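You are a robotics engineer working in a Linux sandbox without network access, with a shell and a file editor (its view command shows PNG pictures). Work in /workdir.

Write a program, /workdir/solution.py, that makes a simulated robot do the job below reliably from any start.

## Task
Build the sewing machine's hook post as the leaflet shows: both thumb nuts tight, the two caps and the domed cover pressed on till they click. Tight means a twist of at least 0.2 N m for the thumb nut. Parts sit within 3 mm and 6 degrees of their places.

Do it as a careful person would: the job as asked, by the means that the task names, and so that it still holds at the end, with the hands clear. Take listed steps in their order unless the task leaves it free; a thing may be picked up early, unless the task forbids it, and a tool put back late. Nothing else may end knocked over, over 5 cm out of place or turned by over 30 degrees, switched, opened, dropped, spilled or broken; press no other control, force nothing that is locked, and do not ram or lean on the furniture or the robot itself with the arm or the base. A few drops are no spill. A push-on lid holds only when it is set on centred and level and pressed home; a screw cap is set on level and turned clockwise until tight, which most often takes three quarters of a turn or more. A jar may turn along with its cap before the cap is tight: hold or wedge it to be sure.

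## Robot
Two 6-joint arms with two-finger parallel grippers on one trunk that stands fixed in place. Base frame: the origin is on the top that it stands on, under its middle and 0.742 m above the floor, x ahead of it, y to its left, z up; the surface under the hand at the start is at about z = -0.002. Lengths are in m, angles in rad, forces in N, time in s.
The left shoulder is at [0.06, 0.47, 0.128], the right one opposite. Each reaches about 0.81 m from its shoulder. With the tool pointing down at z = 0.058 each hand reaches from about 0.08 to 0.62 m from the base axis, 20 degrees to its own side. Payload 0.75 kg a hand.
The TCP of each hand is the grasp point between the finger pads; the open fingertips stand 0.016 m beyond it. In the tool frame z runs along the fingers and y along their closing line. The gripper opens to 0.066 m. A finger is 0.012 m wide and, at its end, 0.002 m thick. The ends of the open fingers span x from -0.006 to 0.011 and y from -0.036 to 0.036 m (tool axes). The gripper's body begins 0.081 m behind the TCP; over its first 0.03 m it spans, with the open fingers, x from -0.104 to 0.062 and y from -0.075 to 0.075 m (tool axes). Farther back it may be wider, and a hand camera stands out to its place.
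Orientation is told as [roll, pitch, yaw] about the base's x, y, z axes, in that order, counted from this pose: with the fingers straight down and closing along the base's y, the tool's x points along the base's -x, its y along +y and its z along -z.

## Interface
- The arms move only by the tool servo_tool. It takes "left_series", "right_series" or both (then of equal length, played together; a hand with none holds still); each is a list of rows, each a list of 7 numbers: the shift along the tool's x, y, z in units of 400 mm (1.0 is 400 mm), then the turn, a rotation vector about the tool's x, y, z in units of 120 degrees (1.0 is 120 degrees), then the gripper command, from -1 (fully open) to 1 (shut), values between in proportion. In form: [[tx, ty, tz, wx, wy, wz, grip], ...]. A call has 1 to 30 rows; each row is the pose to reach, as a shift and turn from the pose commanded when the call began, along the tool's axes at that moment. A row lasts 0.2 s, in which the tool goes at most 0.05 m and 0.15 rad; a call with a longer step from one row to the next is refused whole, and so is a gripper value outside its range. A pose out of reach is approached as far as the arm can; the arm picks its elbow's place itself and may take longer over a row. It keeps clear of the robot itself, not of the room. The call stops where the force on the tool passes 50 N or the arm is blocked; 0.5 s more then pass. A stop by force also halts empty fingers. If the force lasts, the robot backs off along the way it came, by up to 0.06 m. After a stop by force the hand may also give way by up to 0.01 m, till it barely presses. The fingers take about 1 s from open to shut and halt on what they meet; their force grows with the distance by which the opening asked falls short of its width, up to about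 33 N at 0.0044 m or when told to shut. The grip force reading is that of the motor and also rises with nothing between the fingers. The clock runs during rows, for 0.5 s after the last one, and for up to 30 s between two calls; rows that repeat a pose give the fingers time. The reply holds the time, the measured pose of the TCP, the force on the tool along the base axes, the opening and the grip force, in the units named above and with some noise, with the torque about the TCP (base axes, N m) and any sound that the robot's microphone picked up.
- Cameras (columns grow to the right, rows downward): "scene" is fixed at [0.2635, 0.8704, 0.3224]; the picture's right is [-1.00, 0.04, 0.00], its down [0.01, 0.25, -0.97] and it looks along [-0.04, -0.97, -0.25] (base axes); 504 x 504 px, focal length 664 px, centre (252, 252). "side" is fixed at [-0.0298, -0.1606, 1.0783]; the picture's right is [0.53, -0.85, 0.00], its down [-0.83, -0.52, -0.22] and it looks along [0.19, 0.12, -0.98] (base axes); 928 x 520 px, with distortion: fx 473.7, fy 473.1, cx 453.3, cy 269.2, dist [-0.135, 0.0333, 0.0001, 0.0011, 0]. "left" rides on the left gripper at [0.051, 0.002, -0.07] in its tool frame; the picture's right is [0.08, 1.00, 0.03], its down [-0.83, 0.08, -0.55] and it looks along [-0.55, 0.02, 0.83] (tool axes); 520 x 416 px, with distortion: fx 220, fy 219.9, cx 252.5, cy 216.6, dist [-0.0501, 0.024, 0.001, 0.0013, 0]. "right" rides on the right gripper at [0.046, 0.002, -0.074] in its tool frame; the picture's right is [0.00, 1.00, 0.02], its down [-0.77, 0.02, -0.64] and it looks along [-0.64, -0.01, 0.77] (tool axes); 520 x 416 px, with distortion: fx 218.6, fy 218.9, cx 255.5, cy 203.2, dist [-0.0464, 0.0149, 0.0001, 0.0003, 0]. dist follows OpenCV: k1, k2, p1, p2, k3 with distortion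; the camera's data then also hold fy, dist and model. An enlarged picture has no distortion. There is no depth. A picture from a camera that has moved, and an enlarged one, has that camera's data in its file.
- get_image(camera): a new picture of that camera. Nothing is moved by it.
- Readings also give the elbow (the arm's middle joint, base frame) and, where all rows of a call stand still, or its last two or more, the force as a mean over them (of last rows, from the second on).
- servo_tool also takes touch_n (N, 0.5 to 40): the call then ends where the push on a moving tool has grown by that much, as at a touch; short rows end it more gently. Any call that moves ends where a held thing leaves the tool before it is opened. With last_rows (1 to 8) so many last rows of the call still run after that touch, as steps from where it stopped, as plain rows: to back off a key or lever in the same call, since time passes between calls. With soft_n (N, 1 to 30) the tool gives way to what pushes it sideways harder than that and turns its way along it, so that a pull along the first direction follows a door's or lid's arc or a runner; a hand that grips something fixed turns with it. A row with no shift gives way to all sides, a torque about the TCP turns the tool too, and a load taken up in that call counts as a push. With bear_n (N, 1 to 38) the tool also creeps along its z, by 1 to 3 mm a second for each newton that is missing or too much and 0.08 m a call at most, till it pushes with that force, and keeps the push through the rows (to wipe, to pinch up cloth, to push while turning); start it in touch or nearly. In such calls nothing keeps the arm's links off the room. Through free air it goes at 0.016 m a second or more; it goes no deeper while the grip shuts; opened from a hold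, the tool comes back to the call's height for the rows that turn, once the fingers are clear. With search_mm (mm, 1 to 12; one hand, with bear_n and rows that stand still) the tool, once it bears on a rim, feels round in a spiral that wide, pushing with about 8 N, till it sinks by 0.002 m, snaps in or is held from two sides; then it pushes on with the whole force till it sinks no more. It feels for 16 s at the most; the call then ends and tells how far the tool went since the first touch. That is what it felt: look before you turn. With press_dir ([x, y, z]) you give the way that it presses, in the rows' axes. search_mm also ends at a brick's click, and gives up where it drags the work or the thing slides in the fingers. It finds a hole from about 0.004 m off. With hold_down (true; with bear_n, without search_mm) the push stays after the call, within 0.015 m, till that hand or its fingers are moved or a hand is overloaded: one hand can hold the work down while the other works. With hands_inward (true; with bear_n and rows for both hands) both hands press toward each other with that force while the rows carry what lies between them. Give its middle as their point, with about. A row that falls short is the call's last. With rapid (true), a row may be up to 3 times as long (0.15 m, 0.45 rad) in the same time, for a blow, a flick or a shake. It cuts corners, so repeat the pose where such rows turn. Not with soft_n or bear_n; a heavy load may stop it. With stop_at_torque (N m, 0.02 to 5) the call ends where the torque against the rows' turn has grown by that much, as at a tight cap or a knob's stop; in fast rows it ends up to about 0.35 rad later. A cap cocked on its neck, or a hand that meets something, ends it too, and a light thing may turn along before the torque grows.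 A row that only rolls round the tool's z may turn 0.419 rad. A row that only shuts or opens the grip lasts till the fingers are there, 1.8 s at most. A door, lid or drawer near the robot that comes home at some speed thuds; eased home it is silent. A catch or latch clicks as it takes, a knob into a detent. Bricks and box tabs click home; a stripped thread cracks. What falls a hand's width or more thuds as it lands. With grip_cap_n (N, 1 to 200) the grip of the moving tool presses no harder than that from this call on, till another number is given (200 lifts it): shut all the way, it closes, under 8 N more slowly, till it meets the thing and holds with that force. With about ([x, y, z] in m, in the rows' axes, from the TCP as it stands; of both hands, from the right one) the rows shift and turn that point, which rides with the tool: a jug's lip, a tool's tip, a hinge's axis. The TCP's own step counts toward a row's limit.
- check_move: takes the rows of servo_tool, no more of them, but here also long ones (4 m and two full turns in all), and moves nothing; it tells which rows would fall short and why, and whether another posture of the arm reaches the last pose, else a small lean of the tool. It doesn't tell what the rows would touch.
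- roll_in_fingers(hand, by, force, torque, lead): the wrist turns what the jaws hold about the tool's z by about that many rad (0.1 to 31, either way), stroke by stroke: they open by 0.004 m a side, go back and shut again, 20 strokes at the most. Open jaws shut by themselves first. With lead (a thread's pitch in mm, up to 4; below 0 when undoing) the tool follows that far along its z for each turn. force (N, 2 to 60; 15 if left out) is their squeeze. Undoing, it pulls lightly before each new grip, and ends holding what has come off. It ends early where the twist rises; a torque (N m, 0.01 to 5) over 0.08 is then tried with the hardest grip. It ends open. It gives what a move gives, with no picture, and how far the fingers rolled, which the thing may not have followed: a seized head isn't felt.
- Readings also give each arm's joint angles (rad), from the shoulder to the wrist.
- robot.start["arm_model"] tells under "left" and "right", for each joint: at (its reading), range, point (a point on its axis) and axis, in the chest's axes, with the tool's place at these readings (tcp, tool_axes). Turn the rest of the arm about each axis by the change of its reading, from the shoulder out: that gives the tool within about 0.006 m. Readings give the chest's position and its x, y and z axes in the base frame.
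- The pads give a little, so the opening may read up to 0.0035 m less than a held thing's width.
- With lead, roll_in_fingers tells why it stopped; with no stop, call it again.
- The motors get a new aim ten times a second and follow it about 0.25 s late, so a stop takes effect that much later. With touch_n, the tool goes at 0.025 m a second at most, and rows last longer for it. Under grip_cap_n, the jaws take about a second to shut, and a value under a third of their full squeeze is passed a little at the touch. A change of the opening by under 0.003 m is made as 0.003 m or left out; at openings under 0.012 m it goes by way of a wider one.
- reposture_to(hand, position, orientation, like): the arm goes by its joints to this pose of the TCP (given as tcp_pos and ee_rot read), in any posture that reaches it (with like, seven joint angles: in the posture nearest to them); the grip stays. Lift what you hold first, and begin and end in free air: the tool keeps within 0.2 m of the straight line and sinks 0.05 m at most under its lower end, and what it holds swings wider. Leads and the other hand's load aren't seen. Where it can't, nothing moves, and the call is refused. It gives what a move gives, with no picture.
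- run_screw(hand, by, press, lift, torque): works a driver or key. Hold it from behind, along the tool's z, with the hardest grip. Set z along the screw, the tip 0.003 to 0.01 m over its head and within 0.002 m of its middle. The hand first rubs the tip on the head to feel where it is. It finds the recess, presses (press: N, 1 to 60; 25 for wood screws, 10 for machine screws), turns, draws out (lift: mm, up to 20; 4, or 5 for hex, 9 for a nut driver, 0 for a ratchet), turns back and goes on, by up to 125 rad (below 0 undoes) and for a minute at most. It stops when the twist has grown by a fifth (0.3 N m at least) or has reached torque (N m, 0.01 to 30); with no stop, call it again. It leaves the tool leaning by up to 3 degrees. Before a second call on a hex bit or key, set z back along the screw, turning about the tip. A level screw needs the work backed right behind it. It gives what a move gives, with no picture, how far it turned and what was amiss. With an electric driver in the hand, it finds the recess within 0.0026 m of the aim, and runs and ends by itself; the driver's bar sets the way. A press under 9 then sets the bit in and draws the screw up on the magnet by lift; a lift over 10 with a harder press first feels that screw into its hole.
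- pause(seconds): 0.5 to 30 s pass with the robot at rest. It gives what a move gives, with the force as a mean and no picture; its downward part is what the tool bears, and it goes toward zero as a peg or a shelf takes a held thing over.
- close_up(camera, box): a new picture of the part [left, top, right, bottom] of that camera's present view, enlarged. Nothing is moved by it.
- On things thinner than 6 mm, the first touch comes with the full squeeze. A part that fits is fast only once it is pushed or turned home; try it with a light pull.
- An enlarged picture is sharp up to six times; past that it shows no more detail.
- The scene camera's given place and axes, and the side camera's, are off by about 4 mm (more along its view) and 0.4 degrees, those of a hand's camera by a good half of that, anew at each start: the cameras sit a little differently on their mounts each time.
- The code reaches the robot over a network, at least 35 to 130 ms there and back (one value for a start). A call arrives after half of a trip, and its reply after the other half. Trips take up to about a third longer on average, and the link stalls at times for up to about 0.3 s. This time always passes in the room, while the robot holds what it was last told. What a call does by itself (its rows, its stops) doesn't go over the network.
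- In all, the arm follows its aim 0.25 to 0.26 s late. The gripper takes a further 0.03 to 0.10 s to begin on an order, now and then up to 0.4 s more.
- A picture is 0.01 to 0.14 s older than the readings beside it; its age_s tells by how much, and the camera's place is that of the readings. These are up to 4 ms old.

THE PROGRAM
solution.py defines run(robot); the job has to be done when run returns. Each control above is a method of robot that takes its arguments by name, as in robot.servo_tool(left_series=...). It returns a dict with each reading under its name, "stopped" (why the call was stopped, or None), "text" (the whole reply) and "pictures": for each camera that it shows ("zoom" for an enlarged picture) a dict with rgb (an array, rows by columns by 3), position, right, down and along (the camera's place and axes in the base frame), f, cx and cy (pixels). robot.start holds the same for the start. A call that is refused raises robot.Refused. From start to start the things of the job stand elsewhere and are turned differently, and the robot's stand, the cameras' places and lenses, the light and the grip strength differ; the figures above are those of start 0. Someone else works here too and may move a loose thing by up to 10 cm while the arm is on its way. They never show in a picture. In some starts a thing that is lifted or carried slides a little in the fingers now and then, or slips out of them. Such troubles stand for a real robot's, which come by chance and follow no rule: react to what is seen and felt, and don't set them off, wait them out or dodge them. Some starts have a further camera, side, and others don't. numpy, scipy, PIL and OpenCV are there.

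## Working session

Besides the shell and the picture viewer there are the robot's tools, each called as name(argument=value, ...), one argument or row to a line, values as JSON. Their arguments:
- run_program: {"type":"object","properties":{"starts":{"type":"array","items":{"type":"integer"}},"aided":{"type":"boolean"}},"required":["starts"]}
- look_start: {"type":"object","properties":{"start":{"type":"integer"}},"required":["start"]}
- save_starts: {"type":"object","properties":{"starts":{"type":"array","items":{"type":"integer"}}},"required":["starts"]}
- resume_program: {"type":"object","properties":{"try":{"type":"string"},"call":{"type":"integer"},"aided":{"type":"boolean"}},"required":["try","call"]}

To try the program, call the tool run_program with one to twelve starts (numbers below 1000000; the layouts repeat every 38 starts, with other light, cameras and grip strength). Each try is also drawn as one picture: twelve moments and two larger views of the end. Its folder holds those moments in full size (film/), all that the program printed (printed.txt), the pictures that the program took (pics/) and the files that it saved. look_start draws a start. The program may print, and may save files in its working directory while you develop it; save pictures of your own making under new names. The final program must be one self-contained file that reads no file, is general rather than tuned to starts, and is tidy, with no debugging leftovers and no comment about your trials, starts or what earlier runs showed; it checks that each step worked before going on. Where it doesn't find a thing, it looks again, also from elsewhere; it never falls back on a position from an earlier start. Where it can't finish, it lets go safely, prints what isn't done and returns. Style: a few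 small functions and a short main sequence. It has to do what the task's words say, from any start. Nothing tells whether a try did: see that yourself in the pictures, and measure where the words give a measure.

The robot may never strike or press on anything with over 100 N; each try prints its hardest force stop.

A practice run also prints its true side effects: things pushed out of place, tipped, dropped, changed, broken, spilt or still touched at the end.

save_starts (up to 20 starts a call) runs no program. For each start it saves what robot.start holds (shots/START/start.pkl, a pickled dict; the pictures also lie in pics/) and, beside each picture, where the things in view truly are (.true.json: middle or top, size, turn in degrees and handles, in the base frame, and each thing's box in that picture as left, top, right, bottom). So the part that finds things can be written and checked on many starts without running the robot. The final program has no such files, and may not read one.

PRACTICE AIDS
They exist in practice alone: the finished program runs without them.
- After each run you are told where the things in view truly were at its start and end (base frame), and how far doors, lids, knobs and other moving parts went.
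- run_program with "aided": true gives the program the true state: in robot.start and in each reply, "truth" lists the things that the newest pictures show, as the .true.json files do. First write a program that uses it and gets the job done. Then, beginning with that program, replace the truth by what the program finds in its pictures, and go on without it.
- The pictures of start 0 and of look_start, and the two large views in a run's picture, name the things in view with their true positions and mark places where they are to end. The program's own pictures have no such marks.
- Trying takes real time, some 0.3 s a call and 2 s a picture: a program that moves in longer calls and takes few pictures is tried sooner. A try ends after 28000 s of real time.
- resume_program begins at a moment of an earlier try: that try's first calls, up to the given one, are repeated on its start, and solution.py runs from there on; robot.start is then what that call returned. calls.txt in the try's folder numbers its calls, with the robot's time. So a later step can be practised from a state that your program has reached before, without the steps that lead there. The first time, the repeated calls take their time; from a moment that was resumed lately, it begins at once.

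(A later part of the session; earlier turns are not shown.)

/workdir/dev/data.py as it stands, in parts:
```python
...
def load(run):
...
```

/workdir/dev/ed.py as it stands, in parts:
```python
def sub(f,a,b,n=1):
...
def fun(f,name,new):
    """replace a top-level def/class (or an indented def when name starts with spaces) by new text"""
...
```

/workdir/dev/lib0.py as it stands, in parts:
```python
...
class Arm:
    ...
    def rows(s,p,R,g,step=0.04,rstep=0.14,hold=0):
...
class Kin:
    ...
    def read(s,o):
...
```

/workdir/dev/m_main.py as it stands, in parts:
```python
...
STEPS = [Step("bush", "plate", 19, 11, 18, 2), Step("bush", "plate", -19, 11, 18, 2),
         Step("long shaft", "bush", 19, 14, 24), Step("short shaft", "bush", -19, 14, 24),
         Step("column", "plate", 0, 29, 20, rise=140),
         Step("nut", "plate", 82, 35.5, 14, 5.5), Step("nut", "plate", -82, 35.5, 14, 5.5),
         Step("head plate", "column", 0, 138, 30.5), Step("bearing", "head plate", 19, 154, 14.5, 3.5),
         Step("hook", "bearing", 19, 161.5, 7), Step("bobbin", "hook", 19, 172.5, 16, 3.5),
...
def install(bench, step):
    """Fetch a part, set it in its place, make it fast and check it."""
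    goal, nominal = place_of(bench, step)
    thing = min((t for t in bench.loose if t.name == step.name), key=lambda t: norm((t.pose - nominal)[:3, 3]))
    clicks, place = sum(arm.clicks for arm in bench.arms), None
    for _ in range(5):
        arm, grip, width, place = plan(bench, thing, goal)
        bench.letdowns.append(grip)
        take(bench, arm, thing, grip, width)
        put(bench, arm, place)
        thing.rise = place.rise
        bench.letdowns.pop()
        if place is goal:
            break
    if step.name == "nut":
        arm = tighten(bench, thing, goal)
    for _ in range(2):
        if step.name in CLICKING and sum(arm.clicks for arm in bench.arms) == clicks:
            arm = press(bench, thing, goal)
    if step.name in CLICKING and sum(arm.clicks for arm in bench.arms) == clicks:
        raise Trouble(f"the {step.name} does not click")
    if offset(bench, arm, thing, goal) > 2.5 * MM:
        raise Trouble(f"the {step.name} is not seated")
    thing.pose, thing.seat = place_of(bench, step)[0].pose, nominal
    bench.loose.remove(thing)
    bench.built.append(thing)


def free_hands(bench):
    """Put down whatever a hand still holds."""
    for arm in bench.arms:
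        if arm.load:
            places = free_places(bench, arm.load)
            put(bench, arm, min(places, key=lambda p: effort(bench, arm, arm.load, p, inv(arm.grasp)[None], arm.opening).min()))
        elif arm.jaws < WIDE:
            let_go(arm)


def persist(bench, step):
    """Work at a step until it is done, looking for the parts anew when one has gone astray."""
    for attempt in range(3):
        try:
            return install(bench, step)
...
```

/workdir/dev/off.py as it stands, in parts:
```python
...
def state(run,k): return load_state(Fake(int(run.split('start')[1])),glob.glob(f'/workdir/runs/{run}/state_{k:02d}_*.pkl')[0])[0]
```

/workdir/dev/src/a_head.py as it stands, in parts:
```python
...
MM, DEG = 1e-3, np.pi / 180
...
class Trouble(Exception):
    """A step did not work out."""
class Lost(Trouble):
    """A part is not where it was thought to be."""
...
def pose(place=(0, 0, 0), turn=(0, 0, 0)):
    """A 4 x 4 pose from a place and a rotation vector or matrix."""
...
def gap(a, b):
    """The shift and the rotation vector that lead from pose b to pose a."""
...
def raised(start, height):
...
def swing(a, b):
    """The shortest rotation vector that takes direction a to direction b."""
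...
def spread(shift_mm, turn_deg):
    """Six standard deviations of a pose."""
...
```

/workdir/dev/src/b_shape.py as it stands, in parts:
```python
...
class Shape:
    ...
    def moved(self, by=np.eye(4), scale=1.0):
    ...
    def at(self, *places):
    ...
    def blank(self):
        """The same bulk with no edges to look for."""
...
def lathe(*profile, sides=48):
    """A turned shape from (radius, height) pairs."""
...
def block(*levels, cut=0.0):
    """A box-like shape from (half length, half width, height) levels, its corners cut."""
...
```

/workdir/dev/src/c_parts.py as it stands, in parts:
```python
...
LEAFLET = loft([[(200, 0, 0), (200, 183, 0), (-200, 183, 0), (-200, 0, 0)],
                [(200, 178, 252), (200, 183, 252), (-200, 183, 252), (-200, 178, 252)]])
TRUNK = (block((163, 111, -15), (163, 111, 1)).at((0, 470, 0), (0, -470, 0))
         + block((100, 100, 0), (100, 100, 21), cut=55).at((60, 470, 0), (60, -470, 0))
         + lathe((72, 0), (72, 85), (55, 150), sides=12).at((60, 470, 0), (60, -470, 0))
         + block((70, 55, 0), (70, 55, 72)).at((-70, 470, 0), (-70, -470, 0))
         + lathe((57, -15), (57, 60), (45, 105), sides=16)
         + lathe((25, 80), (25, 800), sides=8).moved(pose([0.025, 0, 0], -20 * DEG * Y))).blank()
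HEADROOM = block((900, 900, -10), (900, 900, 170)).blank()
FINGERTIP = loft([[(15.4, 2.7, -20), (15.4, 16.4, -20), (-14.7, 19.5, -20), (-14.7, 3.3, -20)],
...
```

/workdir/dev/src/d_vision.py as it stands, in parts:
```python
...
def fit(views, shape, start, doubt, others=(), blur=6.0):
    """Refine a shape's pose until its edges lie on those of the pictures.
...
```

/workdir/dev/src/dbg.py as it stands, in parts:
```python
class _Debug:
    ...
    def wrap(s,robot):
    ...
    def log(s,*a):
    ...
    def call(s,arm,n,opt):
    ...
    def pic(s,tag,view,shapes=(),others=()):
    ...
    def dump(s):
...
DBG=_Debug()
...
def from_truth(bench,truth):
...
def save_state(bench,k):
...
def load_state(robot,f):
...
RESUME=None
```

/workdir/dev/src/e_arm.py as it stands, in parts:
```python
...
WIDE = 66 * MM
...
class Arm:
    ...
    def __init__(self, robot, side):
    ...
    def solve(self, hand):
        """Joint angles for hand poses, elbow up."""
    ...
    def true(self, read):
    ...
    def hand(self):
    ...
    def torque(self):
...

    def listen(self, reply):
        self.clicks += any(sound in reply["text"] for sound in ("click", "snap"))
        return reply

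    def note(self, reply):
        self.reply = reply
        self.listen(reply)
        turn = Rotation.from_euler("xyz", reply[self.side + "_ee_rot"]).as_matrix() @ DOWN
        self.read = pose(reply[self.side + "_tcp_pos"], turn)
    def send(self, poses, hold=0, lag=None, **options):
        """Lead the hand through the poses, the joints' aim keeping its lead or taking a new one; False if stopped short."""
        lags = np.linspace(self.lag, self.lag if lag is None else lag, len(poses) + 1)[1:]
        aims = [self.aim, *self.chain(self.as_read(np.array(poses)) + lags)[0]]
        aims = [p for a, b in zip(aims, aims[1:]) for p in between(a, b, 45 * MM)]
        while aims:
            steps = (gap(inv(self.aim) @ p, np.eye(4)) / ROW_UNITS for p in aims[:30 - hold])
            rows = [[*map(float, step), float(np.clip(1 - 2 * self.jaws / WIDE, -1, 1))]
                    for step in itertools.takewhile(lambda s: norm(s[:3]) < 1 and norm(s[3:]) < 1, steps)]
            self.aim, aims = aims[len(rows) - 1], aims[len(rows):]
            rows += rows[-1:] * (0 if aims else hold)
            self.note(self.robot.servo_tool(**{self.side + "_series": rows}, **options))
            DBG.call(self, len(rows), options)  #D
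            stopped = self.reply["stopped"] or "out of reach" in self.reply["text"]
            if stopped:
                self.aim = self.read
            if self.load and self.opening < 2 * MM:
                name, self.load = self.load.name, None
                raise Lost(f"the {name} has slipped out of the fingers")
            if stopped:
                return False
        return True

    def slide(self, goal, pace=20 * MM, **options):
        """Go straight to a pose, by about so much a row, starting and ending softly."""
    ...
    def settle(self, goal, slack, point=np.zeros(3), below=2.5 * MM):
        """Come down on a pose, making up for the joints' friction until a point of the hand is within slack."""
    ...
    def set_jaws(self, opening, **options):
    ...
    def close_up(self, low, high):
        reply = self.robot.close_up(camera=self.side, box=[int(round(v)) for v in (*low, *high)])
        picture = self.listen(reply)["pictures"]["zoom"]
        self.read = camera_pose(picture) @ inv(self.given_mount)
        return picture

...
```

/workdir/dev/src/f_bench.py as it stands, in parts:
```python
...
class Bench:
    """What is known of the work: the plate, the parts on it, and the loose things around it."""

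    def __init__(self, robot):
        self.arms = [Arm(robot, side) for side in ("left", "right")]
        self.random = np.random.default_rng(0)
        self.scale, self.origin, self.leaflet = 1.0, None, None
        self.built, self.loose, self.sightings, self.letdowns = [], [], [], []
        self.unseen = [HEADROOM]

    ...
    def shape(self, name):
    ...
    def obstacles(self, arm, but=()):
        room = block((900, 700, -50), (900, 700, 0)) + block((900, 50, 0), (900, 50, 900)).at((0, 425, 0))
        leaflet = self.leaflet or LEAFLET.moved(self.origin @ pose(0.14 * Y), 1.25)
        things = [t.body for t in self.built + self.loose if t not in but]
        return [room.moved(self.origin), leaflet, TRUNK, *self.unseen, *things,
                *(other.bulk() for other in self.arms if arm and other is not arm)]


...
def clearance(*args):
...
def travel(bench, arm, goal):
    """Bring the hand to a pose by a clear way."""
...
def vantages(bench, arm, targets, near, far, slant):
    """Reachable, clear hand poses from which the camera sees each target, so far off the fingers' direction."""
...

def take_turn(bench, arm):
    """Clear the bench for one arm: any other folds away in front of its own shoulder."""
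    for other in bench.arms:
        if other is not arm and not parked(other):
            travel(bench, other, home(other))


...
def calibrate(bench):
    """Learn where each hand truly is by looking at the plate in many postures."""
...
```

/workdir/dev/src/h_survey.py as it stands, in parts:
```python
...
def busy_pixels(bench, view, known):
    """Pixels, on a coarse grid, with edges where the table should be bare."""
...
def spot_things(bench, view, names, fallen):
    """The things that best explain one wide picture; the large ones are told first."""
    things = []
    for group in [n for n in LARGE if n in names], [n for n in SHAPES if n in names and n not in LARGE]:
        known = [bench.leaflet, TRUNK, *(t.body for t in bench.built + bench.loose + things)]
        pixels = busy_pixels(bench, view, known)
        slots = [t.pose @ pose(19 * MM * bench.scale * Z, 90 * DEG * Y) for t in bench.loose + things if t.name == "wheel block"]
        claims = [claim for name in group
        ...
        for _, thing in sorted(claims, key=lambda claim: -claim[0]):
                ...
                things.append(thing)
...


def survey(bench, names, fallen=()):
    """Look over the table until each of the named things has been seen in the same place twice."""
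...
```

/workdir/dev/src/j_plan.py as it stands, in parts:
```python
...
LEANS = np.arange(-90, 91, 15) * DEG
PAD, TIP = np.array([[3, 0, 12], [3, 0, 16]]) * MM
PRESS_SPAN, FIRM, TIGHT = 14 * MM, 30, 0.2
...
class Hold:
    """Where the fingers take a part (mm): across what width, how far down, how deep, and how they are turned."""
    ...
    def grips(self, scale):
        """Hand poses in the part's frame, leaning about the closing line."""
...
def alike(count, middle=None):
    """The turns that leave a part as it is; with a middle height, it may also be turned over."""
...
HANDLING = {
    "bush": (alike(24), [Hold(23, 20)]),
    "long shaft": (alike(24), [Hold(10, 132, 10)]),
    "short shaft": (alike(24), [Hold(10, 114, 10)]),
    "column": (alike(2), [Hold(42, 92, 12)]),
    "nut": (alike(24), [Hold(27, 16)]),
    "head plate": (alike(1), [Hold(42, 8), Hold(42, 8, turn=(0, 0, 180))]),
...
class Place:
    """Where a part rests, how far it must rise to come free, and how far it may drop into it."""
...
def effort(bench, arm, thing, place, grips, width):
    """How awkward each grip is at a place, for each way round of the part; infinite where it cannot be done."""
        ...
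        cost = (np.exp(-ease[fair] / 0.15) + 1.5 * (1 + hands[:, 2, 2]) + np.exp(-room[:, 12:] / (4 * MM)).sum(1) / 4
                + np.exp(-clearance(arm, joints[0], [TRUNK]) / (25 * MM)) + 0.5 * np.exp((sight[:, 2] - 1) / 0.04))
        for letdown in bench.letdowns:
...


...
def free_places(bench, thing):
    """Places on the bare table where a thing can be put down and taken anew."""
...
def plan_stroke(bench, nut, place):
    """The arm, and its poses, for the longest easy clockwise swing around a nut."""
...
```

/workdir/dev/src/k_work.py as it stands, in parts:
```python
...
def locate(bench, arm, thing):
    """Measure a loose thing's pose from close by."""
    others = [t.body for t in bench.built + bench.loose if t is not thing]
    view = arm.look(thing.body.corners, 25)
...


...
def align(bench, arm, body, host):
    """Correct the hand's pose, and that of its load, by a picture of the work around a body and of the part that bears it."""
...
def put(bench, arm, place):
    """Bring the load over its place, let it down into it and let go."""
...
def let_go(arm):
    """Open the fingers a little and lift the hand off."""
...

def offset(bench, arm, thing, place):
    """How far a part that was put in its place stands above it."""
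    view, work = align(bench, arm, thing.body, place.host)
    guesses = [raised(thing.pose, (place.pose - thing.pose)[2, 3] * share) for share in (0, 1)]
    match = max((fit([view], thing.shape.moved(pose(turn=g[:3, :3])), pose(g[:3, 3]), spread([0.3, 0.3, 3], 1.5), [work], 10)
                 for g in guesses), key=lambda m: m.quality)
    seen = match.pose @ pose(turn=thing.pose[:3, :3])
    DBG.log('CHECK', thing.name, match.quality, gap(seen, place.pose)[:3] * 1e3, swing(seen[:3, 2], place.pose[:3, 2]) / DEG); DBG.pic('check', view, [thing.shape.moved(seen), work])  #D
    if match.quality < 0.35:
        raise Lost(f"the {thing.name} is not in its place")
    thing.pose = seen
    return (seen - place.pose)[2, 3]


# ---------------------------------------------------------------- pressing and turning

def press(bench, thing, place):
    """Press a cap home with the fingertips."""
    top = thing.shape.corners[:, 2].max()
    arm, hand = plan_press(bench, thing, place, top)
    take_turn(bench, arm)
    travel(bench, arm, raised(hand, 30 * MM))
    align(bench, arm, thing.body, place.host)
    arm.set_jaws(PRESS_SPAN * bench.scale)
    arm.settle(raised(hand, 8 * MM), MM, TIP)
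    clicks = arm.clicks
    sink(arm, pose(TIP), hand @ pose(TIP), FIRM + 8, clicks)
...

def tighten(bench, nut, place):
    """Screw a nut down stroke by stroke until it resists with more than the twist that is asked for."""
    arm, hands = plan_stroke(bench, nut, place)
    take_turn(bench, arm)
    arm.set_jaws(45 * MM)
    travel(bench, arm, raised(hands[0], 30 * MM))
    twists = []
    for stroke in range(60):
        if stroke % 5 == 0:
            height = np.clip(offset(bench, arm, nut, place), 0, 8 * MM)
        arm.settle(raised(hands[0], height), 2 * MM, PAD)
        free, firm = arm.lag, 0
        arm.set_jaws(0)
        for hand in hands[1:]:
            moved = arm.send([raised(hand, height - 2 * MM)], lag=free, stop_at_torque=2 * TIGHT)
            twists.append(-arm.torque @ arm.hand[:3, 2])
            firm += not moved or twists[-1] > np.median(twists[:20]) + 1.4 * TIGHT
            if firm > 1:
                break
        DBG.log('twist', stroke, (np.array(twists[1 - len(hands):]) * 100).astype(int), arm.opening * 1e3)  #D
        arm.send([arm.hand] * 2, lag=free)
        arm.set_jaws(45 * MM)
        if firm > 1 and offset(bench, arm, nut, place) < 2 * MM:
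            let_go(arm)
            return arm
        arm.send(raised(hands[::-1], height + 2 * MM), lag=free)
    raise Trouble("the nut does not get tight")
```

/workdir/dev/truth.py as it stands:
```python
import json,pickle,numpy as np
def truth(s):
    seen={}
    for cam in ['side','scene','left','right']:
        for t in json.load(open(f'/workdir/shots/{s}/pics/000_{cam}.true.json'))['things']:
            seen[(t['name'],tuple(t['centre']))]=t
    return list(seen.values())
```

View /tmp/a.png

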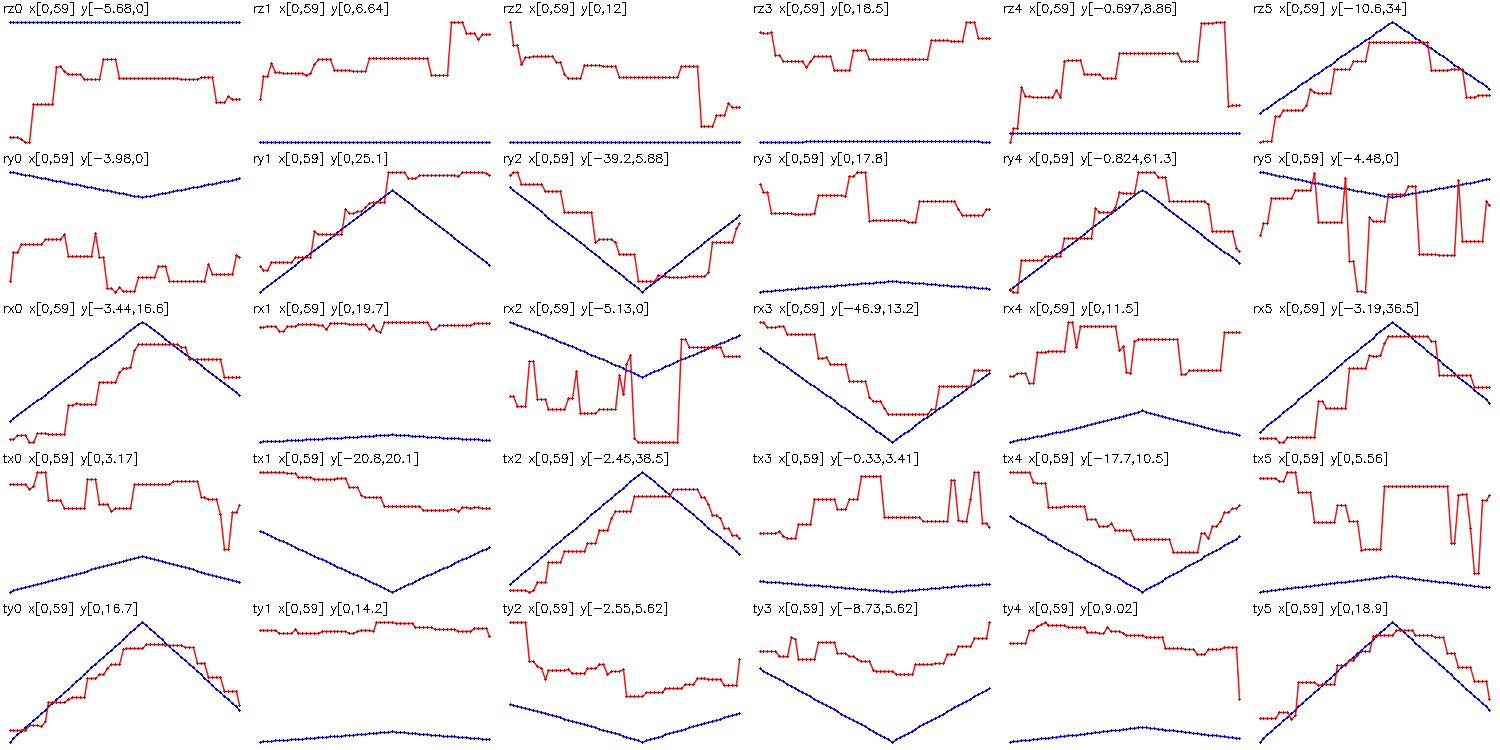

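```bash
cd /workdir
python3 - <<'E'
import pickle
for t in pickle.load(open('runs/022_start2/end.pkl','rb')):
    if 'nut' in t['name'] or 'base' in t['name']: print(t)
E
sed -n 1340,1342p runs/022_start2/calls.txt | cut -c1-300; cat dev/m_nut.py | head -40
```

```text
{'name': 'thumb nut', 'centre': [0.359, 0.172, 0.044], 'size': [0.026, 0.026, 0.024], 'yaw': 26.0, 'tilt': 0, 'foot_top_z': [0.032, 0.056]}
{'name': 'thumb nut', 'centre': [0.353, 0.012, 0.044], 'size': [0.026, 0.026, 0.024], 'yaw': -111.0, 'tilt': 0, 'foot_top_z': [0.032, 0.056]}
1340 1793.8 s servo_tool
1341 1794.8 s servo_tool
1342 1796.0 s servo_tool
def run(robot):
    robot=DBG.wrap(robot); first=0
    try:
        bench,first=load_state(robot,RESUME)
        k=MM*bench.scale; target=bench.origin@pose([-82*k,0,36.4*k])
        thing=[t for t in bench.loose if t.name=='nut'][0]; thing.pose=target
        arm,hands=plan_stroke(bench,thing); arm.set_jaws(45*MM)
        travel(bench,arm,raised(hands[0],25*MM)); h=-1*MM
        for s in range(6):
            view,work=align(bench,arm,thing.body); m=fit([view],thing.shape,raised(target,h),spread([.5,.5,3],[1.5,1.5,.01]),[work],blur=10)
            DBG.log('CHECK',m.quality,gap(m.pose,thing.pose)*1e3,[(t['yaw'],t['centre'][2]) for t in DBG.truth if 'nut' in t['name']][:1]); DBG.pic('check',view,[thing.shape.moved(m.pose),work])
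            arm.settle(raised(hands[0],h),1.5*MM,PAD); free=arm.lag; arm.set_jaws(0); T=[]; L=[]
            for a in range(10,91,10):
                arm.send([target@pose(turn=-Z*a*DEG)@inv(target)@hands[0]]*2,lag=free); T.append(arm.reply[arm.side+'_ft_torque'][2]); L.append(arm.lag[5]*1e3)
            DBG.log('Tz',[int(t*100) for t in T],'lag6',[int(l) for l in L])
            arm.send([arm.hand]*2,lag=free); arm.set_jaws(45*MM)
            arm.send(raised(hands[::-1],h+3*MM),lag=free)
    except Exception: DBG.log(traceback.format_exc())
    DBG.dump()
```

```bash
cd /workdir; cat > dev/m_x.py <<'E'
def run(robot):
    robot=DBG.wrap(robot)
    try:
        bench,first=load_state(robot,RESUME); DBG.calls=1086
        k=MM*bench.scale; place=Place(bench.origin@pose([-82*k,0,35.5*k]),host=bench.built[0])
        nut=[t for t in bench.loose if t.name=='nut'][0]; nut.pose=raised(place.pose,.005)
        HANDLING['nut'][1][0]=Hold(27,11,8)
        arm,hands=plan_stroke(bench,nut,place); arm.set_jaws(45*MM)
        travel(bench,arm,raised(hands[0],30*MM)); n=0
        for s in range(40):
            if s%5==0 or n: height=np.clip(offset(bench,arm,nut,place),0,.008)
            arm.settle(raised(hands[0],height),2*MM,PAD); free=arm.lag; arm.set_jaws(0); t0=-arm.torque@arm.hand[:3,2]
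            lim=[.2,.2,.25,.3,.35,.4,.45,.5,.6,.7,.8][n]
            ok=arm.send(raised(hands[1:],height-2*MM),lag=free,stop_at_torque=lim)
            DBG.log('twist',s,lim,ok,t0,-arm.torque@arm.hand[:3,2],arm.opening*1e3,arm.reply[arm.side+'_grip_force'],[(t['yaw'],t['centre'][2]) for t in DBG.truth if 'nut' in t['name'] and t['centre'][1]>.1])
            n+=(not ok or n>0)
            if n>10: break
            arm.send([arm.hand]*2,lag=free); arm.set_jaws(45*MM)
            i=norm((hands-arm.hand)[:,:3,:3],axis=(1,2)).argmin()
            arm.send(raised(hands[i::-1],height+2*MM),lag=free)
    except Exception: DBG.log(traceback.format_exc())
    DBG.dump()
E
python3 dev/build.py dev/m_x.py 022_start2 6
```

```text
/workdir/runs/022_start2/state_06_932.pkl
1495 lines
```

resume_program(
  try="022_start2",
  call=1086,
  aided=true,
)

```text
start 2: the program ran to its end; ended at 1867 s after 219 calls; force stops 0; side effects: post nut0 is still touched; picture: runs/026_start2/film.png
truly, at the start (base frame, m): flanged bush middle [0.438, 0.053, 0.01], turned 22.0 degrees; short feed shaft middle [0.456, -0.299, 0.069], turned -13.0 degrees; flanged bush middle [0.211, 0.356, 0.01], turned -82.0 degrees; long hook shaft middle [0.493, -0.368, 0.078], turned 168.0 degrees; post column middle [0.463, 0.406, 0.053], turned -101.0 degrees; head plate middle [0.333, -0.081, 0.012], turned -72.0 degrees; ball bearing middle [0.441, -0.113, 0.0], turned -117.0 degrees; rotary hook middle [0.265, 0.515, 0.01], turned -96.0 degrees; green bobbin middle [0.337, 0.554, 0.002], turned -157.0 degrees; feed wheel middle [0.359, 0.281, 0.015], turned 88.0 degrees; thumb nut middle [0.232, 0.26, 0.009], turned 66.0 degrees; thumb nut middle [0.331, 0.404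, 0.009], turned -1.0 degrees; bobbin cap middle [0.169, -0.208, 0.001], turned -92.0 degrees; needle plate cap middle [0.457, 0.124, 0.004], turned 60.0 degrees; domed cover middle [0.259, 0.002, 0.017], turned -137.0 degrees; slotted block middle [0.36, 0.28, 0.004], turned -92.0 degrees
truly, at the end (base frame, m): flanged bush middle [0.355, 0.074, 0.02], turned -86.0 degrees; short feed shaft middle [0.357, 0.111, 0.076], turned -94.0 degrees; flanged bush middle [0.357, 0.111, 0.02], turned 164.0 degrees; long hook shaft middle [0.355, 0.074, 0.085], turned -88.0 degrees; post column middle [0.356, 0.092, 0.08], turned 88.0 degrees; head plate middle [0.333, -0.081, 0.012], turned -72.0 degrees; ball bearing middle [0.441, -0.113, 0.0], turned -117.0 degrees; rotary hook middle [0.265, 0.515, 0.01], turned -96.0 degrees; green bobbin middle [0.337, 0.554, 0.002], turned -157.0 degrees; feed wheel middle [0.359, 0.281, 0.015], turned 88.0 degrees; thumb nut middle [0.359, 0.172, 0.044], turned 25.0 degrees; thumb nut middle [0.353, 0.012, 0.044], turned -112.0 degrees; bobbin cap middle [0.169, -0.208, 0.001], turned -92.0 degrees; needle plate cap middle [0.457, 0.124, 0.004], turned 60.0 degrees; domed cover middle [0.259, 0.002, 0.017], turned -137.0 degrees; slotted block middle [0.36, 0.28, 0.004], turned -92.0 degrees
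```

```bash
cd /workdir; W=330 dev/lg 026_start2 0 9999 'twist|CHECK|stopped|Err' | sed -E 's/the commanded pose is now.*//'
```

```text
1089 CHECK nut 0.5827 [0.2 -0.6 5.5] [-0.5 -0.1 0. ]
1093 twist 0 0.2 True 0.01648 0.0725 25.2 30.9 [(53.0, 0.049)]
1099 twist 1 0.2 True 0.08552 -0.007359 24.8 31.4 [(-44.0, 0.049)]
1108 twist 2 0.2 True 0.02036 0.09398 24.8 30.9 [(-134.0, 0.049)]
1114 twist 3 0.2 True -0.07102 0.00344 24.8 31.3 [(135.0, 0.048)]
1120 twist 4 0.2 True 0.06382 -0.03992 24.8 30.9 [(44.0, 0.048)]
1124 CHECK nut 0.7032 [0.3 -0.2 4.4] [-0.9 -0.4 0. ]
1129 twist 5 0.2 True -0.09388 0.02672 24.8 30.9 [(-46.0, 0.048)]
1135 twist 6 0.2 True -0.02629 -0.01917 24.8 30.9 [(-136.0, 0.048)]
1141 twist 7 0.2 True 0.05597 0.007164 24.8 31.3 [(134.0, 0.047)]
1146 twist 8 0.2 True 0.0272 -0.09561 24.8 31.2 [(43.0, 0.047)]
1151 twist 9 0.2 True 0.101 -0.05532 24.8 30.8 [(-47.0, 0.047)]
1155 CHECK nut 0.6897 [0.3 -0.1 3.2 ] [-1.1 -0.5 0. ]
1160 twist 10 0.2 True -0.04139 0.03355 24.8 31.2 [(-137.0, 0.047)]
1165 twist 11 0.2 True 0.03867 0.05619 24.8 30.6 [(134.0, 0.047)]
1170 twist 12 0.2 True 0.07944 -0.1003 24.8 31 [(43.0, 0.046)]
1179 twist 13 0.2 True -0.03983 0.0838 24.8 30.6 [(-46.0, 0.046)]
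1185 twist 14 0.2 True -0.05799 -0.01147 24.8 31.2 [(-137.0, 0.046)]
1189 CHECK nut 0.6716 [0.3 -0.1 1.8] [-1.2 -0.5 0. ]
1194 twist 15 0.2 True -0.06608 0.04785 24.8 31.3 [(134.0, 0.046)]
1200 twist 16 0.2 True -0.07019 0.02673 24.8 30.8 [(43.0, 0.045)]
1206 twist 17 0.2 True 0.07863 -0.05421 24.8 31 [(-47.0, 0.045)]
1211 twist 18 0.2 True 0.0627 -0.09297 24.8 30.9 [(-137.0, 0.045)]
1216 twist 19 0.2 True 0.1031 -0.08094 24.8 30.8 [(133.0, 0.045)]
1220 CHECK nut 0.7055 [0.3 -0.1 0.8 ] [-1.2 -0.5 0. ]
1225 twist 20 0.2 True -0.001743 0.01575 24.8 30.9 [(44.0, 0.044)]
1232 l 12 {'stop_at_torque': 0.2} [355.9 173.9 60.8] F [1.1 1. 5.3] T [0.12, 0.2, -0.0] w 25.2 30.8 stopped in row 4 (left hand): the torque grew by the amount asked; 
1232 twist 21 0.2 False -0.07151 0.03927 25.2 30.8 [(28.0, 0.044)]
1236 CHECK nut 0.6953 [0.3 -0.3 0.5] [-1.2 -0.2 0. ]
1239 l 12 {'stop_at_torque': 0.2} [355. 178.2 59.3] F [3.1 -0.7 4.3] T [0.06, 0.21, -0.1] w 24.8 31.1 stopped in row 4 (left hand): the torque grew by the amount asked; 
1239 twist 22 0.2 False -0.05818 -0.06545 24.8 31.1 [(27.0, 0.044)]
1243 CHECK nut 0.6575 [0.3 -0.1 0.4] [-1.2 -0.5 0. ]
1246 l 12 {'stop_at_torque': 0.25} [355.1 176.7 60.3] F [2.2 0.8 3.3] T [0.07, 0.22, -0.2] w 24.8 31.2 stopped in row 4 (left hand): the torque grew by the amount asked; 
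1246 twist 23 0.2 False -0.03137 -0.1169 24.8 31.2 [(27.0, 0.044)]
1250 CHECK nut 0.675 [0.3 -0.2 0.4] [-1.1 -0.4 0. ]
1253 l 12 {'stop_at_torque': 0.3} [356.8 177.1 61. ] F [4.1 -1. 3.7] T [0.14, 0.24, -0.2] w 25.2 31 stopped in row 9 (left hand): the torque grew by the amount asked; 
1253 twist 24 0.3 False -0.01953 -0.07896 25.2 31 [(27.0, 0.044)]
1257 CHECK nut 0.6785 [0.3 -0.3 0.4] [-1.1 -0.4 0. ]
1264 twist 25 0.3 True -0.04769 0.2604 25.5 30.9 [(26.0, 0.044)]
1268 CHECK nut 0.7 [0.3 -0.3 0.5] [-1.1 -0.2 0. ]
1271 twist 26 0.4 True -0.1096 0.2302 24.8 31.7 [(26.0, 0.044)]
1275 CHECK nut 0.6711 [0.3 -0.2 0.4] [-1.1 -0.5 0. ]
1277 twist 27 0.4 True 0.06188 0.2 24.8 31.3 [(26.0, 0.044)]
1281 CHECK nut 0.6769 [0.3 -0.2 0.4] [-1.1 -0.4 0. ]
1283 twist 28 0.5 True -0.05045 0.2674 25.2 31 [(25.0, 0.044)]
1287 CHECK nut 0.6661 [0.3 -0.2 0.4] [-1.1 -0.4 0. ]
1289 twist 29 0.6 True -0.08904 0.2562 25.2 30.8 [(25.0, 0.044)]
1293 CHECK nut 0.674 [0.3 -0.2 0.4] [-1.1 -0.5 0. ]
1298 twist 30 0.7 True -0.04213 0.2812 25.2 31.2 [(25.0, 0.044)]
1302 CHECK nut 0.6926 [0.3 -0.3 0.5] [-1.1 -0.4 0. ]
1305 twist 31 0.8 True 0.0443 0.2955 25.2 31.6 [(25.0, 0.044)]
```

```bash
cd /workdir; cat > /tmp/e.py <<'E'
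exec(open('/workdir/dev/ed.py').read())
sub('c_parts','HEADROOM =','NO_GO = TRUNK + (lathe((113, 0), (113, 92), sides=24) + lathe((65, 92), (65, 230), sides=12)).at((60, 470, 0), (60, -470, 0)).blank()\nHEADROOM =')
sub('f_bench','leaflet, TRUNK, *self.unseen','leaflet, NO_GO, *self.unseen')
sub('j_plan','''                + np.exp(-clearance(arm, joints[0], [TRUNK]) / (25 * MM)) + 0.5 * np.exp((sight[:, 2] - 1) / 0.04))''',
'''                + 2 * np.exp(-clearance(arm, joints, [NO_GO]).min(0) / (20 * MM)) + 0.5 * np.exp((sight[:, 2] - 1) / 0.04)
                + 3 * np.exp((arm.limits[0, 2] - joints[0, :, 2]) / 0.3))''')
sub('j_plan','"nut": (alike(24), [Hold(27, 16)])','"nut": (alike(24), [Hold(27, 11, 8)])')
fun('k_work','offset','''
def offset(bench, arm, thing, place):
    """How far a part that was put in its place stands above it; None if it does not show there."""
    view, work = align(bench, arm, thing.body, place.host)
    guesses = [raised(thing.pose, (place.pose - thing.pose)[2, 3] * share) for share in (0, 1)]
    match = max((fit([view], thing.shape.moved(pose(turn=g[:3, :3])), pose(g[:3, 3]), spread([0.3, 0.3, 3], 1.5), [work], 10)
                 for g in guesses), key=lambda m: m.quality)
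    seen = match.pose @ pose(turn=thing.pose[:3, :3])
    DBG.log('CHECK', thing.name, match.quality, match.length, gap(seen, place.pose)[:3] * 1e3, swing(seen[:3, 2], place.pose[:3, 2]) / DEG); DBG.pic('check', view, [thing.shape.moved(seen), work])  #D
    if match.quality < 0.35:
        return None
    thing.pose = seen
    return (seen - place.pose)[2, 3]


def inspect(bench, arm, thing, place):
    """Make sure that a part is seated, if need be from other sides."""
    for _ in range(4):
        height = offset(bench, arm, thing, place)
        if height is not None and height < 2.5 * MM:
            return
        hands = vantages(bench, arm, [thing.middle] * 300, 0.15, 0.22, 10 * DEG)
        for hand in hands[hands[:, 2, 2] > -0.85][:1]:
            travel(bench, arm, hand)
    raise Lost(f"the {thing.name} is not in its place") if height is None else Trouble(f"the {thing.name} is not seated")
''')
fun('k_work','tighten','''
def tighten(bench, nut, place):
    """Screw a nut down stroke by stroke until it resists with more than the twist that is asked for, and then some."""
    arm, hands = plan_stroke(bench, nut, place)
    take_turn(bench, arm)
    arm.set_jaws(45 * MM)
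    travel(bench, arm, raised(hands[0], 30 * MM))
    height, resisted, extra = place.drop, False, 0
    for stroke in range(60):
        if stroke % 5 == 0 or resisted:
            height = np.clip(offset(bench, arm, nut, place) or height, 0, 8 * MM)
        extra += extra > 0 or resisted and height < 2.2 * MM
        if extra == 3:
            let_go(arm)
            return arm
        arm.settle(raised(hands[0], height), 2 * MM, PAD)
        free = arm.lag
        arm.set_jaws(0)
        arm.send(raised(hands[1:], height - 2 * MM), lag=free, stop_at_torque=TIGHT * (1.8 if extra else 1.05))
        resisted = "torque grew" in arm.reply["text"]
        DBG.log('twist', stroke, resisted, -arm.torque @ arm.hand[:3, 2], arm.opening * 1e3)  #D
        arm.send([arm.hand] * 2, lag=free)
        arm.set_jaws(45 * MM)
        reached = norm(hands - arm.hand, axis=(1, 2)).argmin()
        arm.send(raised(hands[reached::-1], height + 2 * MM), lag=free)
    raise Trouble("the nut does not get tight")
''')
M='/workdir/dev/m_main.py'
sub(M,'''    if offset(bench, arm, thing, goal) > 2.5 * MM:
        raise Trouble(f"the {step.name} is not seated")
''','''    inspect(bench, arm, thing, goal)
''')
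fun(M,'free_hands','''
def free_hands(bench):
    """Draw whatever a hand still holds straight up out of the work, and put it down on the table."""
    for arm in bench.arms:
        if arm.load:
            obstacles, load = bench.obstacles(arm, [arm.load]), arm.load.shape.moved(arm.grasp)
            for _ in range(9):
                if clearance(arm, arm.solve(arm.hand), obstacles, arm.opening, load) < 8 * MM:
                    arm.slide(raised(arm.hand, 20 * MM), 8 * MM)
            places = free_places(bench, arm.load)
            put(bench, arm, min(places, key=lambda p: effort(bench, arm, arm.load, p, inv(arm.grasp)[None], arm.opening).min()))
        elif arm.jaws < WIDE:
            let_go(arm)
''')
fun(M,'run','''
def prepare(bench):
    if RESUME: return  #D
    calibrate(bench)
    survey(bench, [step.name for step in STEPS] + ["shaft block", "wheel block"])


def withdraw(bench):
    """Leave the bench with both hands empty and clear."""
    for action in free_hands, take_turn:
        try:
            action(bench)
        except Trouble as trouble:
            print(trouble)


def run(robot):
    robot = DBG.wrap(robot)  #D
    bench, steps = Bench(robot), list(STEPS)
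    if RESUME: bench, first = load_state(robot, RESUME); steps = steps[first:]  #D
    try:
        prepare(bench)
        while steps:
            save_state(bench, len(STEPS) - len(steps))  #D
            persist(bench, steps[0])
            steps.pop(0)
    except Trouble as trouble:
        print(f"{trouble}; not done:", ", ".join(step.name for step in steps))
    except Exception: print(traceback.format_exc()[-500:]); DBG.log(traceback.format_exc())  #D
    withdraw(bench)
    DBG.dump()  #D
''')
sub('f_bench','def take_turn(bench, arm):','def take_turn(bench, arm=None):')
sub('f_bench','''    def __init__(self, robot):
        self.arms''','''    def __init__(self, robot):
        if RESUME: return  #D
        self.arms''')
sub('e_arm','''    def listen(self, reply):
        self.clicks += any(sound in reply["text"] for sound in ("click", "snap"))
        return reply

    def note(self, reply):
        self.reply = reply
        self.listen(reply)
''','''    def call(self, control, **arguments):
        """Use one of the robot's controls, and count the clicks that are heard meanwhile."""
        try:
            reply = control(**arguments)
        except self.robot.Refused as refusal:
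            raise Trouble(f"the robot refused: {refusal}") from refusal
        self.clicks += any(sound in reply["text"] for sound in ("click", "snap"))
        DBG.log('heard', reply['text'].split('heard')[1][:30]) if 'heard' in reply['text'] else 0  #D
        return reply

    def note(self, reply):
        self.reply = reply
''')
sub('e_arm','''            self.aim, aims = aims[len(rows) - 1], aims[len(rows):]
            rows += rows[-1:] * (0 if aims else hold)
            self.note(self.robot.servo_tool(**{self.side + "_series": rows}, **options))
            DBG.call(self, len(rows), options)  #D
            stopped = self.reply["stopped"] or "out of reach" in self.reply["text"]
            if stopped:
                self.aim = self.read
''','''            aim, aims = aims[len(rows) - 1], aims[len(rows):]
            rows += rows[-1:] * (0 if aims else hold)
            self.note(self.call(self.robot.servo_tool, **{self.side + "_series": rows}, **options))
            stopped = self.reply["stopped"] or "out of reach" in self.reply["text"]
            self.aim = self.read if stopped else aim
            DBG.call(self, len(rows), options)  #D
''')
sub('e_arm','''        reply = self.robot.close_up(camera=self.side, box=[int(round(v)) for v in (*low, *high)])
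        picture = self.listen(reply)["pictures"]["zoom"]
''','''        box = [int(round(v)) for v in (*low, *high)]
        picture = self.call(self.robot.close_up, camera=self.side, box=box)["pictures"]["zoom"]
''')
E
python3 /tmp/e.py && python3 dev/build.py dev/m_main.py
```

```text
1608 lines
```

```bash
cd /workdir; python3 - <<'E'
import sys; sys.path.insert(0,'dev')
from truth import truth
print([ (t['name']) for t in truth(3)])
print([t for t in truth(3) if t['name'] in('leaflet',)])
E
grep -l "origin" dev/*.py; cat dev/t_base.py | head -30; ls dev/*.pkl /tmp/*.pkl 2>/dev/null
```

```text
['flanged bush', 'short feed shaft', 'flanged bush', 'long hook shaft', 'post column', 'head plate', 'ball bearing', 'rotary hook', 'green bobbin', 'feed wheel', 'thumb nut', 'thumb nut', 'bobbin cap', 'needle plate cap', 'domed cover', 'shaft block']
[]
dev/m_build.py
dev/m_main.py
dev/m_nut.py
dev/m_survey.py
dev/m_x.py
exec(open('/workdir/dev/dims.py').read())
from lib0 import Kin
out,st=pickle.load(open('runs/006_start6/z.pkl','rb'))
P=Param("block((<a=134>,<b=45>,0),(<a>,<b>,<p=5>))+block((<c=109>,<d=38>,<p>),(<c>,<d>,<h=30>),cut=<8>)+lathe((<9>,<h>),(<r=8.3>,<29>)).at((19,0,0),(-19,0,0))+lathe((8.3,29),(8.3,6)).blank().at((19,0,0),(-19,0,0))+lathe((<s=3>,<h>),(<s>,<50>),(<2.2>,<51>)).at((82,0,0),(-82,0,0))+mark(block((<16.3>,<3.8>,<h>))).at((<29.5>,<-31.5>,0))+lathe((<e=5.5>,<p>),(<e>,<9>),sides=6).at((<x=122>,<y=28>,0),(-<x>,<y>,0),(<x>,-<y>,0),(-<x>,-<y>,0))")
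sh=P.shape(); T=pose([0.251,0.106,-0.008],[0,0,-92*DEG]); items=[]
for i in [0,1,2,3,6,7,8,9]:
    v=View(out[i][2],camera_pose(out[i][2])); t=time.time()
    m=multi(v,sh,T,spread(20,2),6,spread(4,.5),blur=16); print(i,m.quality,time.time()-t); items.append([v,m.pose,spread(20,2),[]])
fit_dims(P,items); sh=P.shape()
ids=[]
for i,(c,t,p,o) in enumerate(out):
    if t!='cal': continue
    K=Kin(st,c); v=View(p,camera_pose(p),fingers(K.read(o),0.066))
    if p['f']<300: m=multi(v,sh,T,spread(20,5),8,spread(10,2),blur=16)
    else: m=fit([v],sh,m.pose,spread(5,2))
    if m.quality>0.4: items.append([v,m.pose,spread(20,5),[]]); ids.append(i)
    else: print('bad',i,m.quality)
fit_dims(P,items); sh=P.shape()
pickle.dump([(i,fit([it[0]],sh,it[1],it[2],blur=2).__dict__) for i,it in zip(ids,items[8:])],open('tmp/cal6.pkl','wb'))
cv2.imwrite('tmp/m1.png',montage([overlay(it[0],[sh.moved(it[1])])[:504,:520] for it in [items[k] for k in [0,2,6,8,9,13]]],3))
```

```bash
cd /workdir; cat > dev/t_pick.py <<'E'
exec(open('/workdir/dev/off.py').read())
from truth import truth
import io
for n in range(38):
    b=state('022_start2',0); T=truth(n); b.loose=[]; b.built=[]
    c=[t for t in T if t['name']=='post column']
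    if not c: print(n,'no column'); continue
    b.scale=c[0]['size'][0]/.194; b.origin=pose([.4,0,c[0]['foot_top_z'][0]],-Z*np.pi/2); b.leaflet=LEAFLET.moved(pose([2,0,0])); DBG.f=io.StringIO()
    try: from_truth(b,T)
    except KeyError: b.unseen=[]
    for t in b.loose:
        if t.name not in HANDLING: continue
        best=(np.inf,)
        for arm in b.arms:
            for hold in HANDLING[t.name][1]:
                g=np.array(list(hold.grips(b.scale))); w=hold.width*MM*b.scale; e=effort(b,arm,t,Place(t.pose),g,w); i,j=np.unravel_index(e.argmin(),e.shape)
                h=t.pose@HANDLING[t.name][0][i]@g[j]
                best=min(best,(round(float(e.min()),1),arm.side,round(LEANS[j]/DEG),round(clearance(arm,arm.solve(h),[NO_GO],w+.012)*1e3)))
        if best[0]>2.2 or best[3]<15: print(n,t.name,t.middle,best)
E
python3 dev/t_pick.py
```

```text
0 bearing [ 0.17 -0.34  0.  ] (1.6, 'right', 0, 11)
1 dome [0.19 0.38 0.02] (1.4, 'left', 90, 12)
3 bearing [ 0.16 -0.35 -0.01] (1.6, 'right', 30, 4)
3 nut [0.18 0.38 0.  ] (1.8, 'left', 15, 6)
8 bush [0.1  0.34 0.01] (1.4, 'left', 15, 12)
15 bush [0.16 0.37 0.01] (1.4, 'left', 15, 11)
18 nut [0.02 0.34 0.01] (1.9, 'left', 15, 7)
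19 head plate [ 0.2  -0.4   0.01] (2.2, 'right', 45, 5)
20 head plate [ 0.13 -0.33  0.01] (2.4, 'right', -30, 4)
20 needle cap [ 0.19 -0.39  0.  ] (2.4, 'right', 15, 6)
21 needle cap [0.   0.34 0.  ] (3.0, 'left', -15, -1)
32 hook [-0.02  0.36  0.01] (inf,)
```

```bash
cd /workdir; python3 - <<'E'
import json,cv2,numpy as np
ims=[]
for n,name in ((32,'rotary hook'),(21,'needle plate cap'),(15,'flanged bush'),(3,'ball bearing')):
  for cam in ('side','scene'):
    try: T=json.load(open(f'shots/{n}/pics/000_{cam}.true.json'))['things']
    except: continue
    T=[t for t in T if t['name']==name and abs(t['centre'][1])>.3 and t['centre'][0]<.2]
    if not T: continue
    t=T[0]; print(n,cam,t); im=cv2.imread(f'shots/{n}/pics/000_{cam}.png'); b=t['box']; c=((b[0]+b[2])/2,(b[1]+b[3])/2)
    ims.append(cv2.resize((255*(cv2.getRectSubPix(im,(120,120),c)/255)**.5).astype(np.uint8),(360,360),interpolation=cv2.INTER_CUBIC))
cv2.imwrite('/tmp/a.png',np.hstack(ims))
E
```

```text
32 side {'name': 'rotary hook', 'centre': [-0.019, 0.364, 0.006], 'size': [0.031, 0.031, 0.026], 'yaw': 130.0, 'tilt': 0, 'foot_top_z': [-0.007, 0.019], 'box': [164, 410, 185, 428]}
32 scene {'name': 'rotary hook', 'centre': [-0.019, 0.364, 0.006], 'size': [0.031, 0.031, 0.026], 'yaw': 130.0, 'tilt': 0, 'foot_top_z': [-0.007, 0.019]}Traceback (most recent call last):
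  File "<stdin>", line 9, in <module>
KeyError: 'box'
```

```bash
cd /workdir; python3 - <<'E'
import json,cv2,numpy as np
ims=[]
for n,name in ((32,'rotary hook'),(21,'needle plate cap'),(15,'flanged bush'),(3,'ball bearing')):
  for cam in ('side','scene'):
    try: T=json.load(open(f'shots/{n}/pics/000_{cam}.true.json'))['things']
    except: continue
    T=[t for t in T if t['name']==name and abs(t['centre'][1])>.3 and t['centre'][0]<.2 and 'box' in t]
    if not T: continue
    t=T[0]; print(n,cam,t['centre'],t['foot_top_z']); im=cv2.imread(f'shots/{n}/pics/000_{cam}.png'); b=t['box']; c=((b[0]+b[2])/2,(b[1]+b[3])/2)
    ims.append(cv2.resize((255*(cv2.getRectSubPix(im,(120,120),c)/255)**.5).astype(np.uint8),(360,360),interpolation=cv2.INTER_CUBIC))
cv2.imwrite('/tmp/a.png',np.hstack(ims))
E
```

```text
32 side [-0.019, 0.364, 0.006] [-0.007, 0.019]
21 side [0.003, 0.335, 0.003] [-0.004, 0.011]
21 scene [0.003, 0.335, 0.003] [-0.004, 0.011]
15 side [0.157, 0.368, 0.006] [-0.008, 0.02]
15 scene [0.157, 0.368, 0.006] [-0.008, 0.02]
3 side [0.157, -0.355, -0.006] [-0.01, -0.003]
3 scene [0.157, -0.355, -0.006] [-0.01, -0.003]
```

View /tmp/a.png

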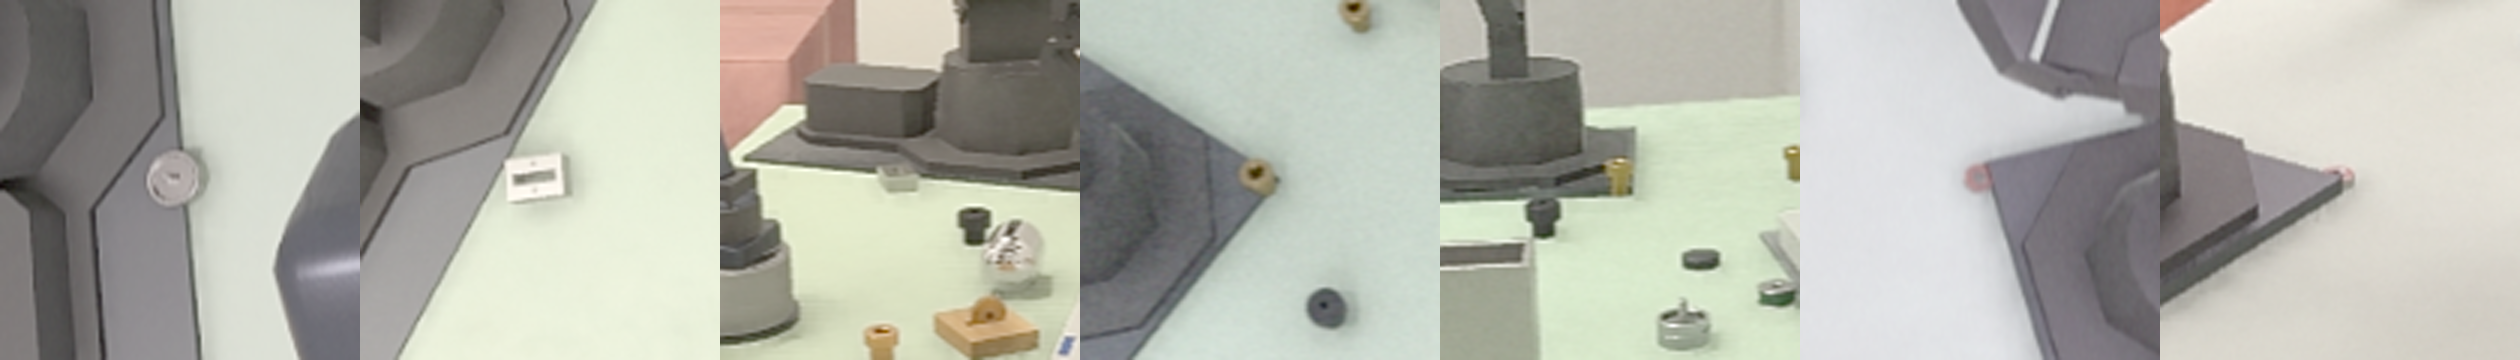

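```bash
cd /workdir
cat > /tmp/e.py <<'E'
exec(open('/workdir/dev/ed.py').read())
sub('c_parts','''TRUNK = (block((163, 111, -15), (163, 111, 1)).at((0, 470, 0), (0, -470, 0))
         + block((100''','''MATS = block((163, 111, -15), (163, 111, 1)).at((0, 470, 0), (0, -470, 0)).blank()
TRUNK = (block((100''')
sub('h_survey','''        pixels = busy_pixels(bench, view, known)
''','''        pixels, known = busy_pixels(bench, view, known), [MATS, *known]
''')
sub('k_work','others = [t.body for t in bench.built + bench.loose if t is not thing]','others = [MATS, *(t.body for t in bench.built + bench.loose if t is not thing)]')
E
python3 /tmp/e.py; python3 dev/t_pick.py; cat dev/t_det.py
```

```text
0 bearing [ 0.17 -0.34  0.  ] (1.6, 'right', 0, 11)
1 dome [0.19 0.38 0.02] (1.4, 'left', 90, 12)
8 bush [0.1  0.34 0.01] (1.4, 'left', 15, 12)
19 head plate [ 0.2  -0.4   0.01] (1.9, 'right', 45, 13)
32 hook [-0.02  0.36  0.01] (1.6, 'left', 45, 14)
exec(open('/workdir/dev/off.py').read())
def panos(run):
    for d in pickle.load(open(f'/workdir/runs/{run}/data.pkl','rb')):
        if d['tag']=='pano':
            d['file']=f'/workdir/runs/{run}/pano{d["i"]}.png'; d['screens']=d['screens']+([d['arms']] if 'arms' in d else []); yield view_of(d)
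def truths(run): return [(TRUE_NAMES[t['name']],np.array(t['centre']),t['yaw']) for t in pickle.load(open(f'/workdir/runs/{run}/truth.pkl','rb')) if t['name'] in TRUE_NAMES]
if __name__=='__main__':
  import os; FAINT=float(os.environ.get('F',FAINT))
  for n in sys.argv[1:]:
    run=f'020_start{n}'; b=state(run,0); V=list(panos(run)); T=truths(run); C=[0]*len(T); bad=[]; S=[]; t0=time.time()
    b.leaflet=find_leaflet(b,V); names=[n for n in list(SHAPES)[1:]]+['nut','bush']
    for i,v in enumerate(V):
        for th in spot_things(b,v,names,()):
            k=[k for k,t in enumerate(T) if t[0]==th.name and norm(t[1]-th.middle)<.017]
            if k:
                S.append((th.name,th.q,*th.tint)); C[k[0]]+=1; a=T[k[0]][2]*DEG; u=np.array([np.cos(a),np.sin(a),0])
                if th.name=='head plate' and u@th.pose[:3,0]<.95 or th.name in('column','needle cap','wheel block') and abs(u@th.pose[:3,0])<.95: bad.append((i,th.name,'yaw'))
            else: near=min(T,key=lambda t:norm(t[1]-th.middle)); bad.append((i,th.name,near[0],int(1e3*norm(near[1]-th.middle))))
        v.maps={}
    pickle.dump(S,open(f'/workdir/tmp/tint{n}.pkl','wb')); print(run,sum(C),'%.0fs'%(time.time()-t0),' '.join('%s:%d'%(t[0],c) for t,c in sorted(zip(T,C),key=lambda x:x[1]) if c<2),'\n   BAD',bad,flush=True)
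```

```bash
cd /workdir; python3 dev/build.py dev/m_main.py; df -h /workdir | tail -1; du -sh runs
```

```text
1608 lines
/dev/vda        252G  3.3G   78G   4% /
1.7G	runs
```

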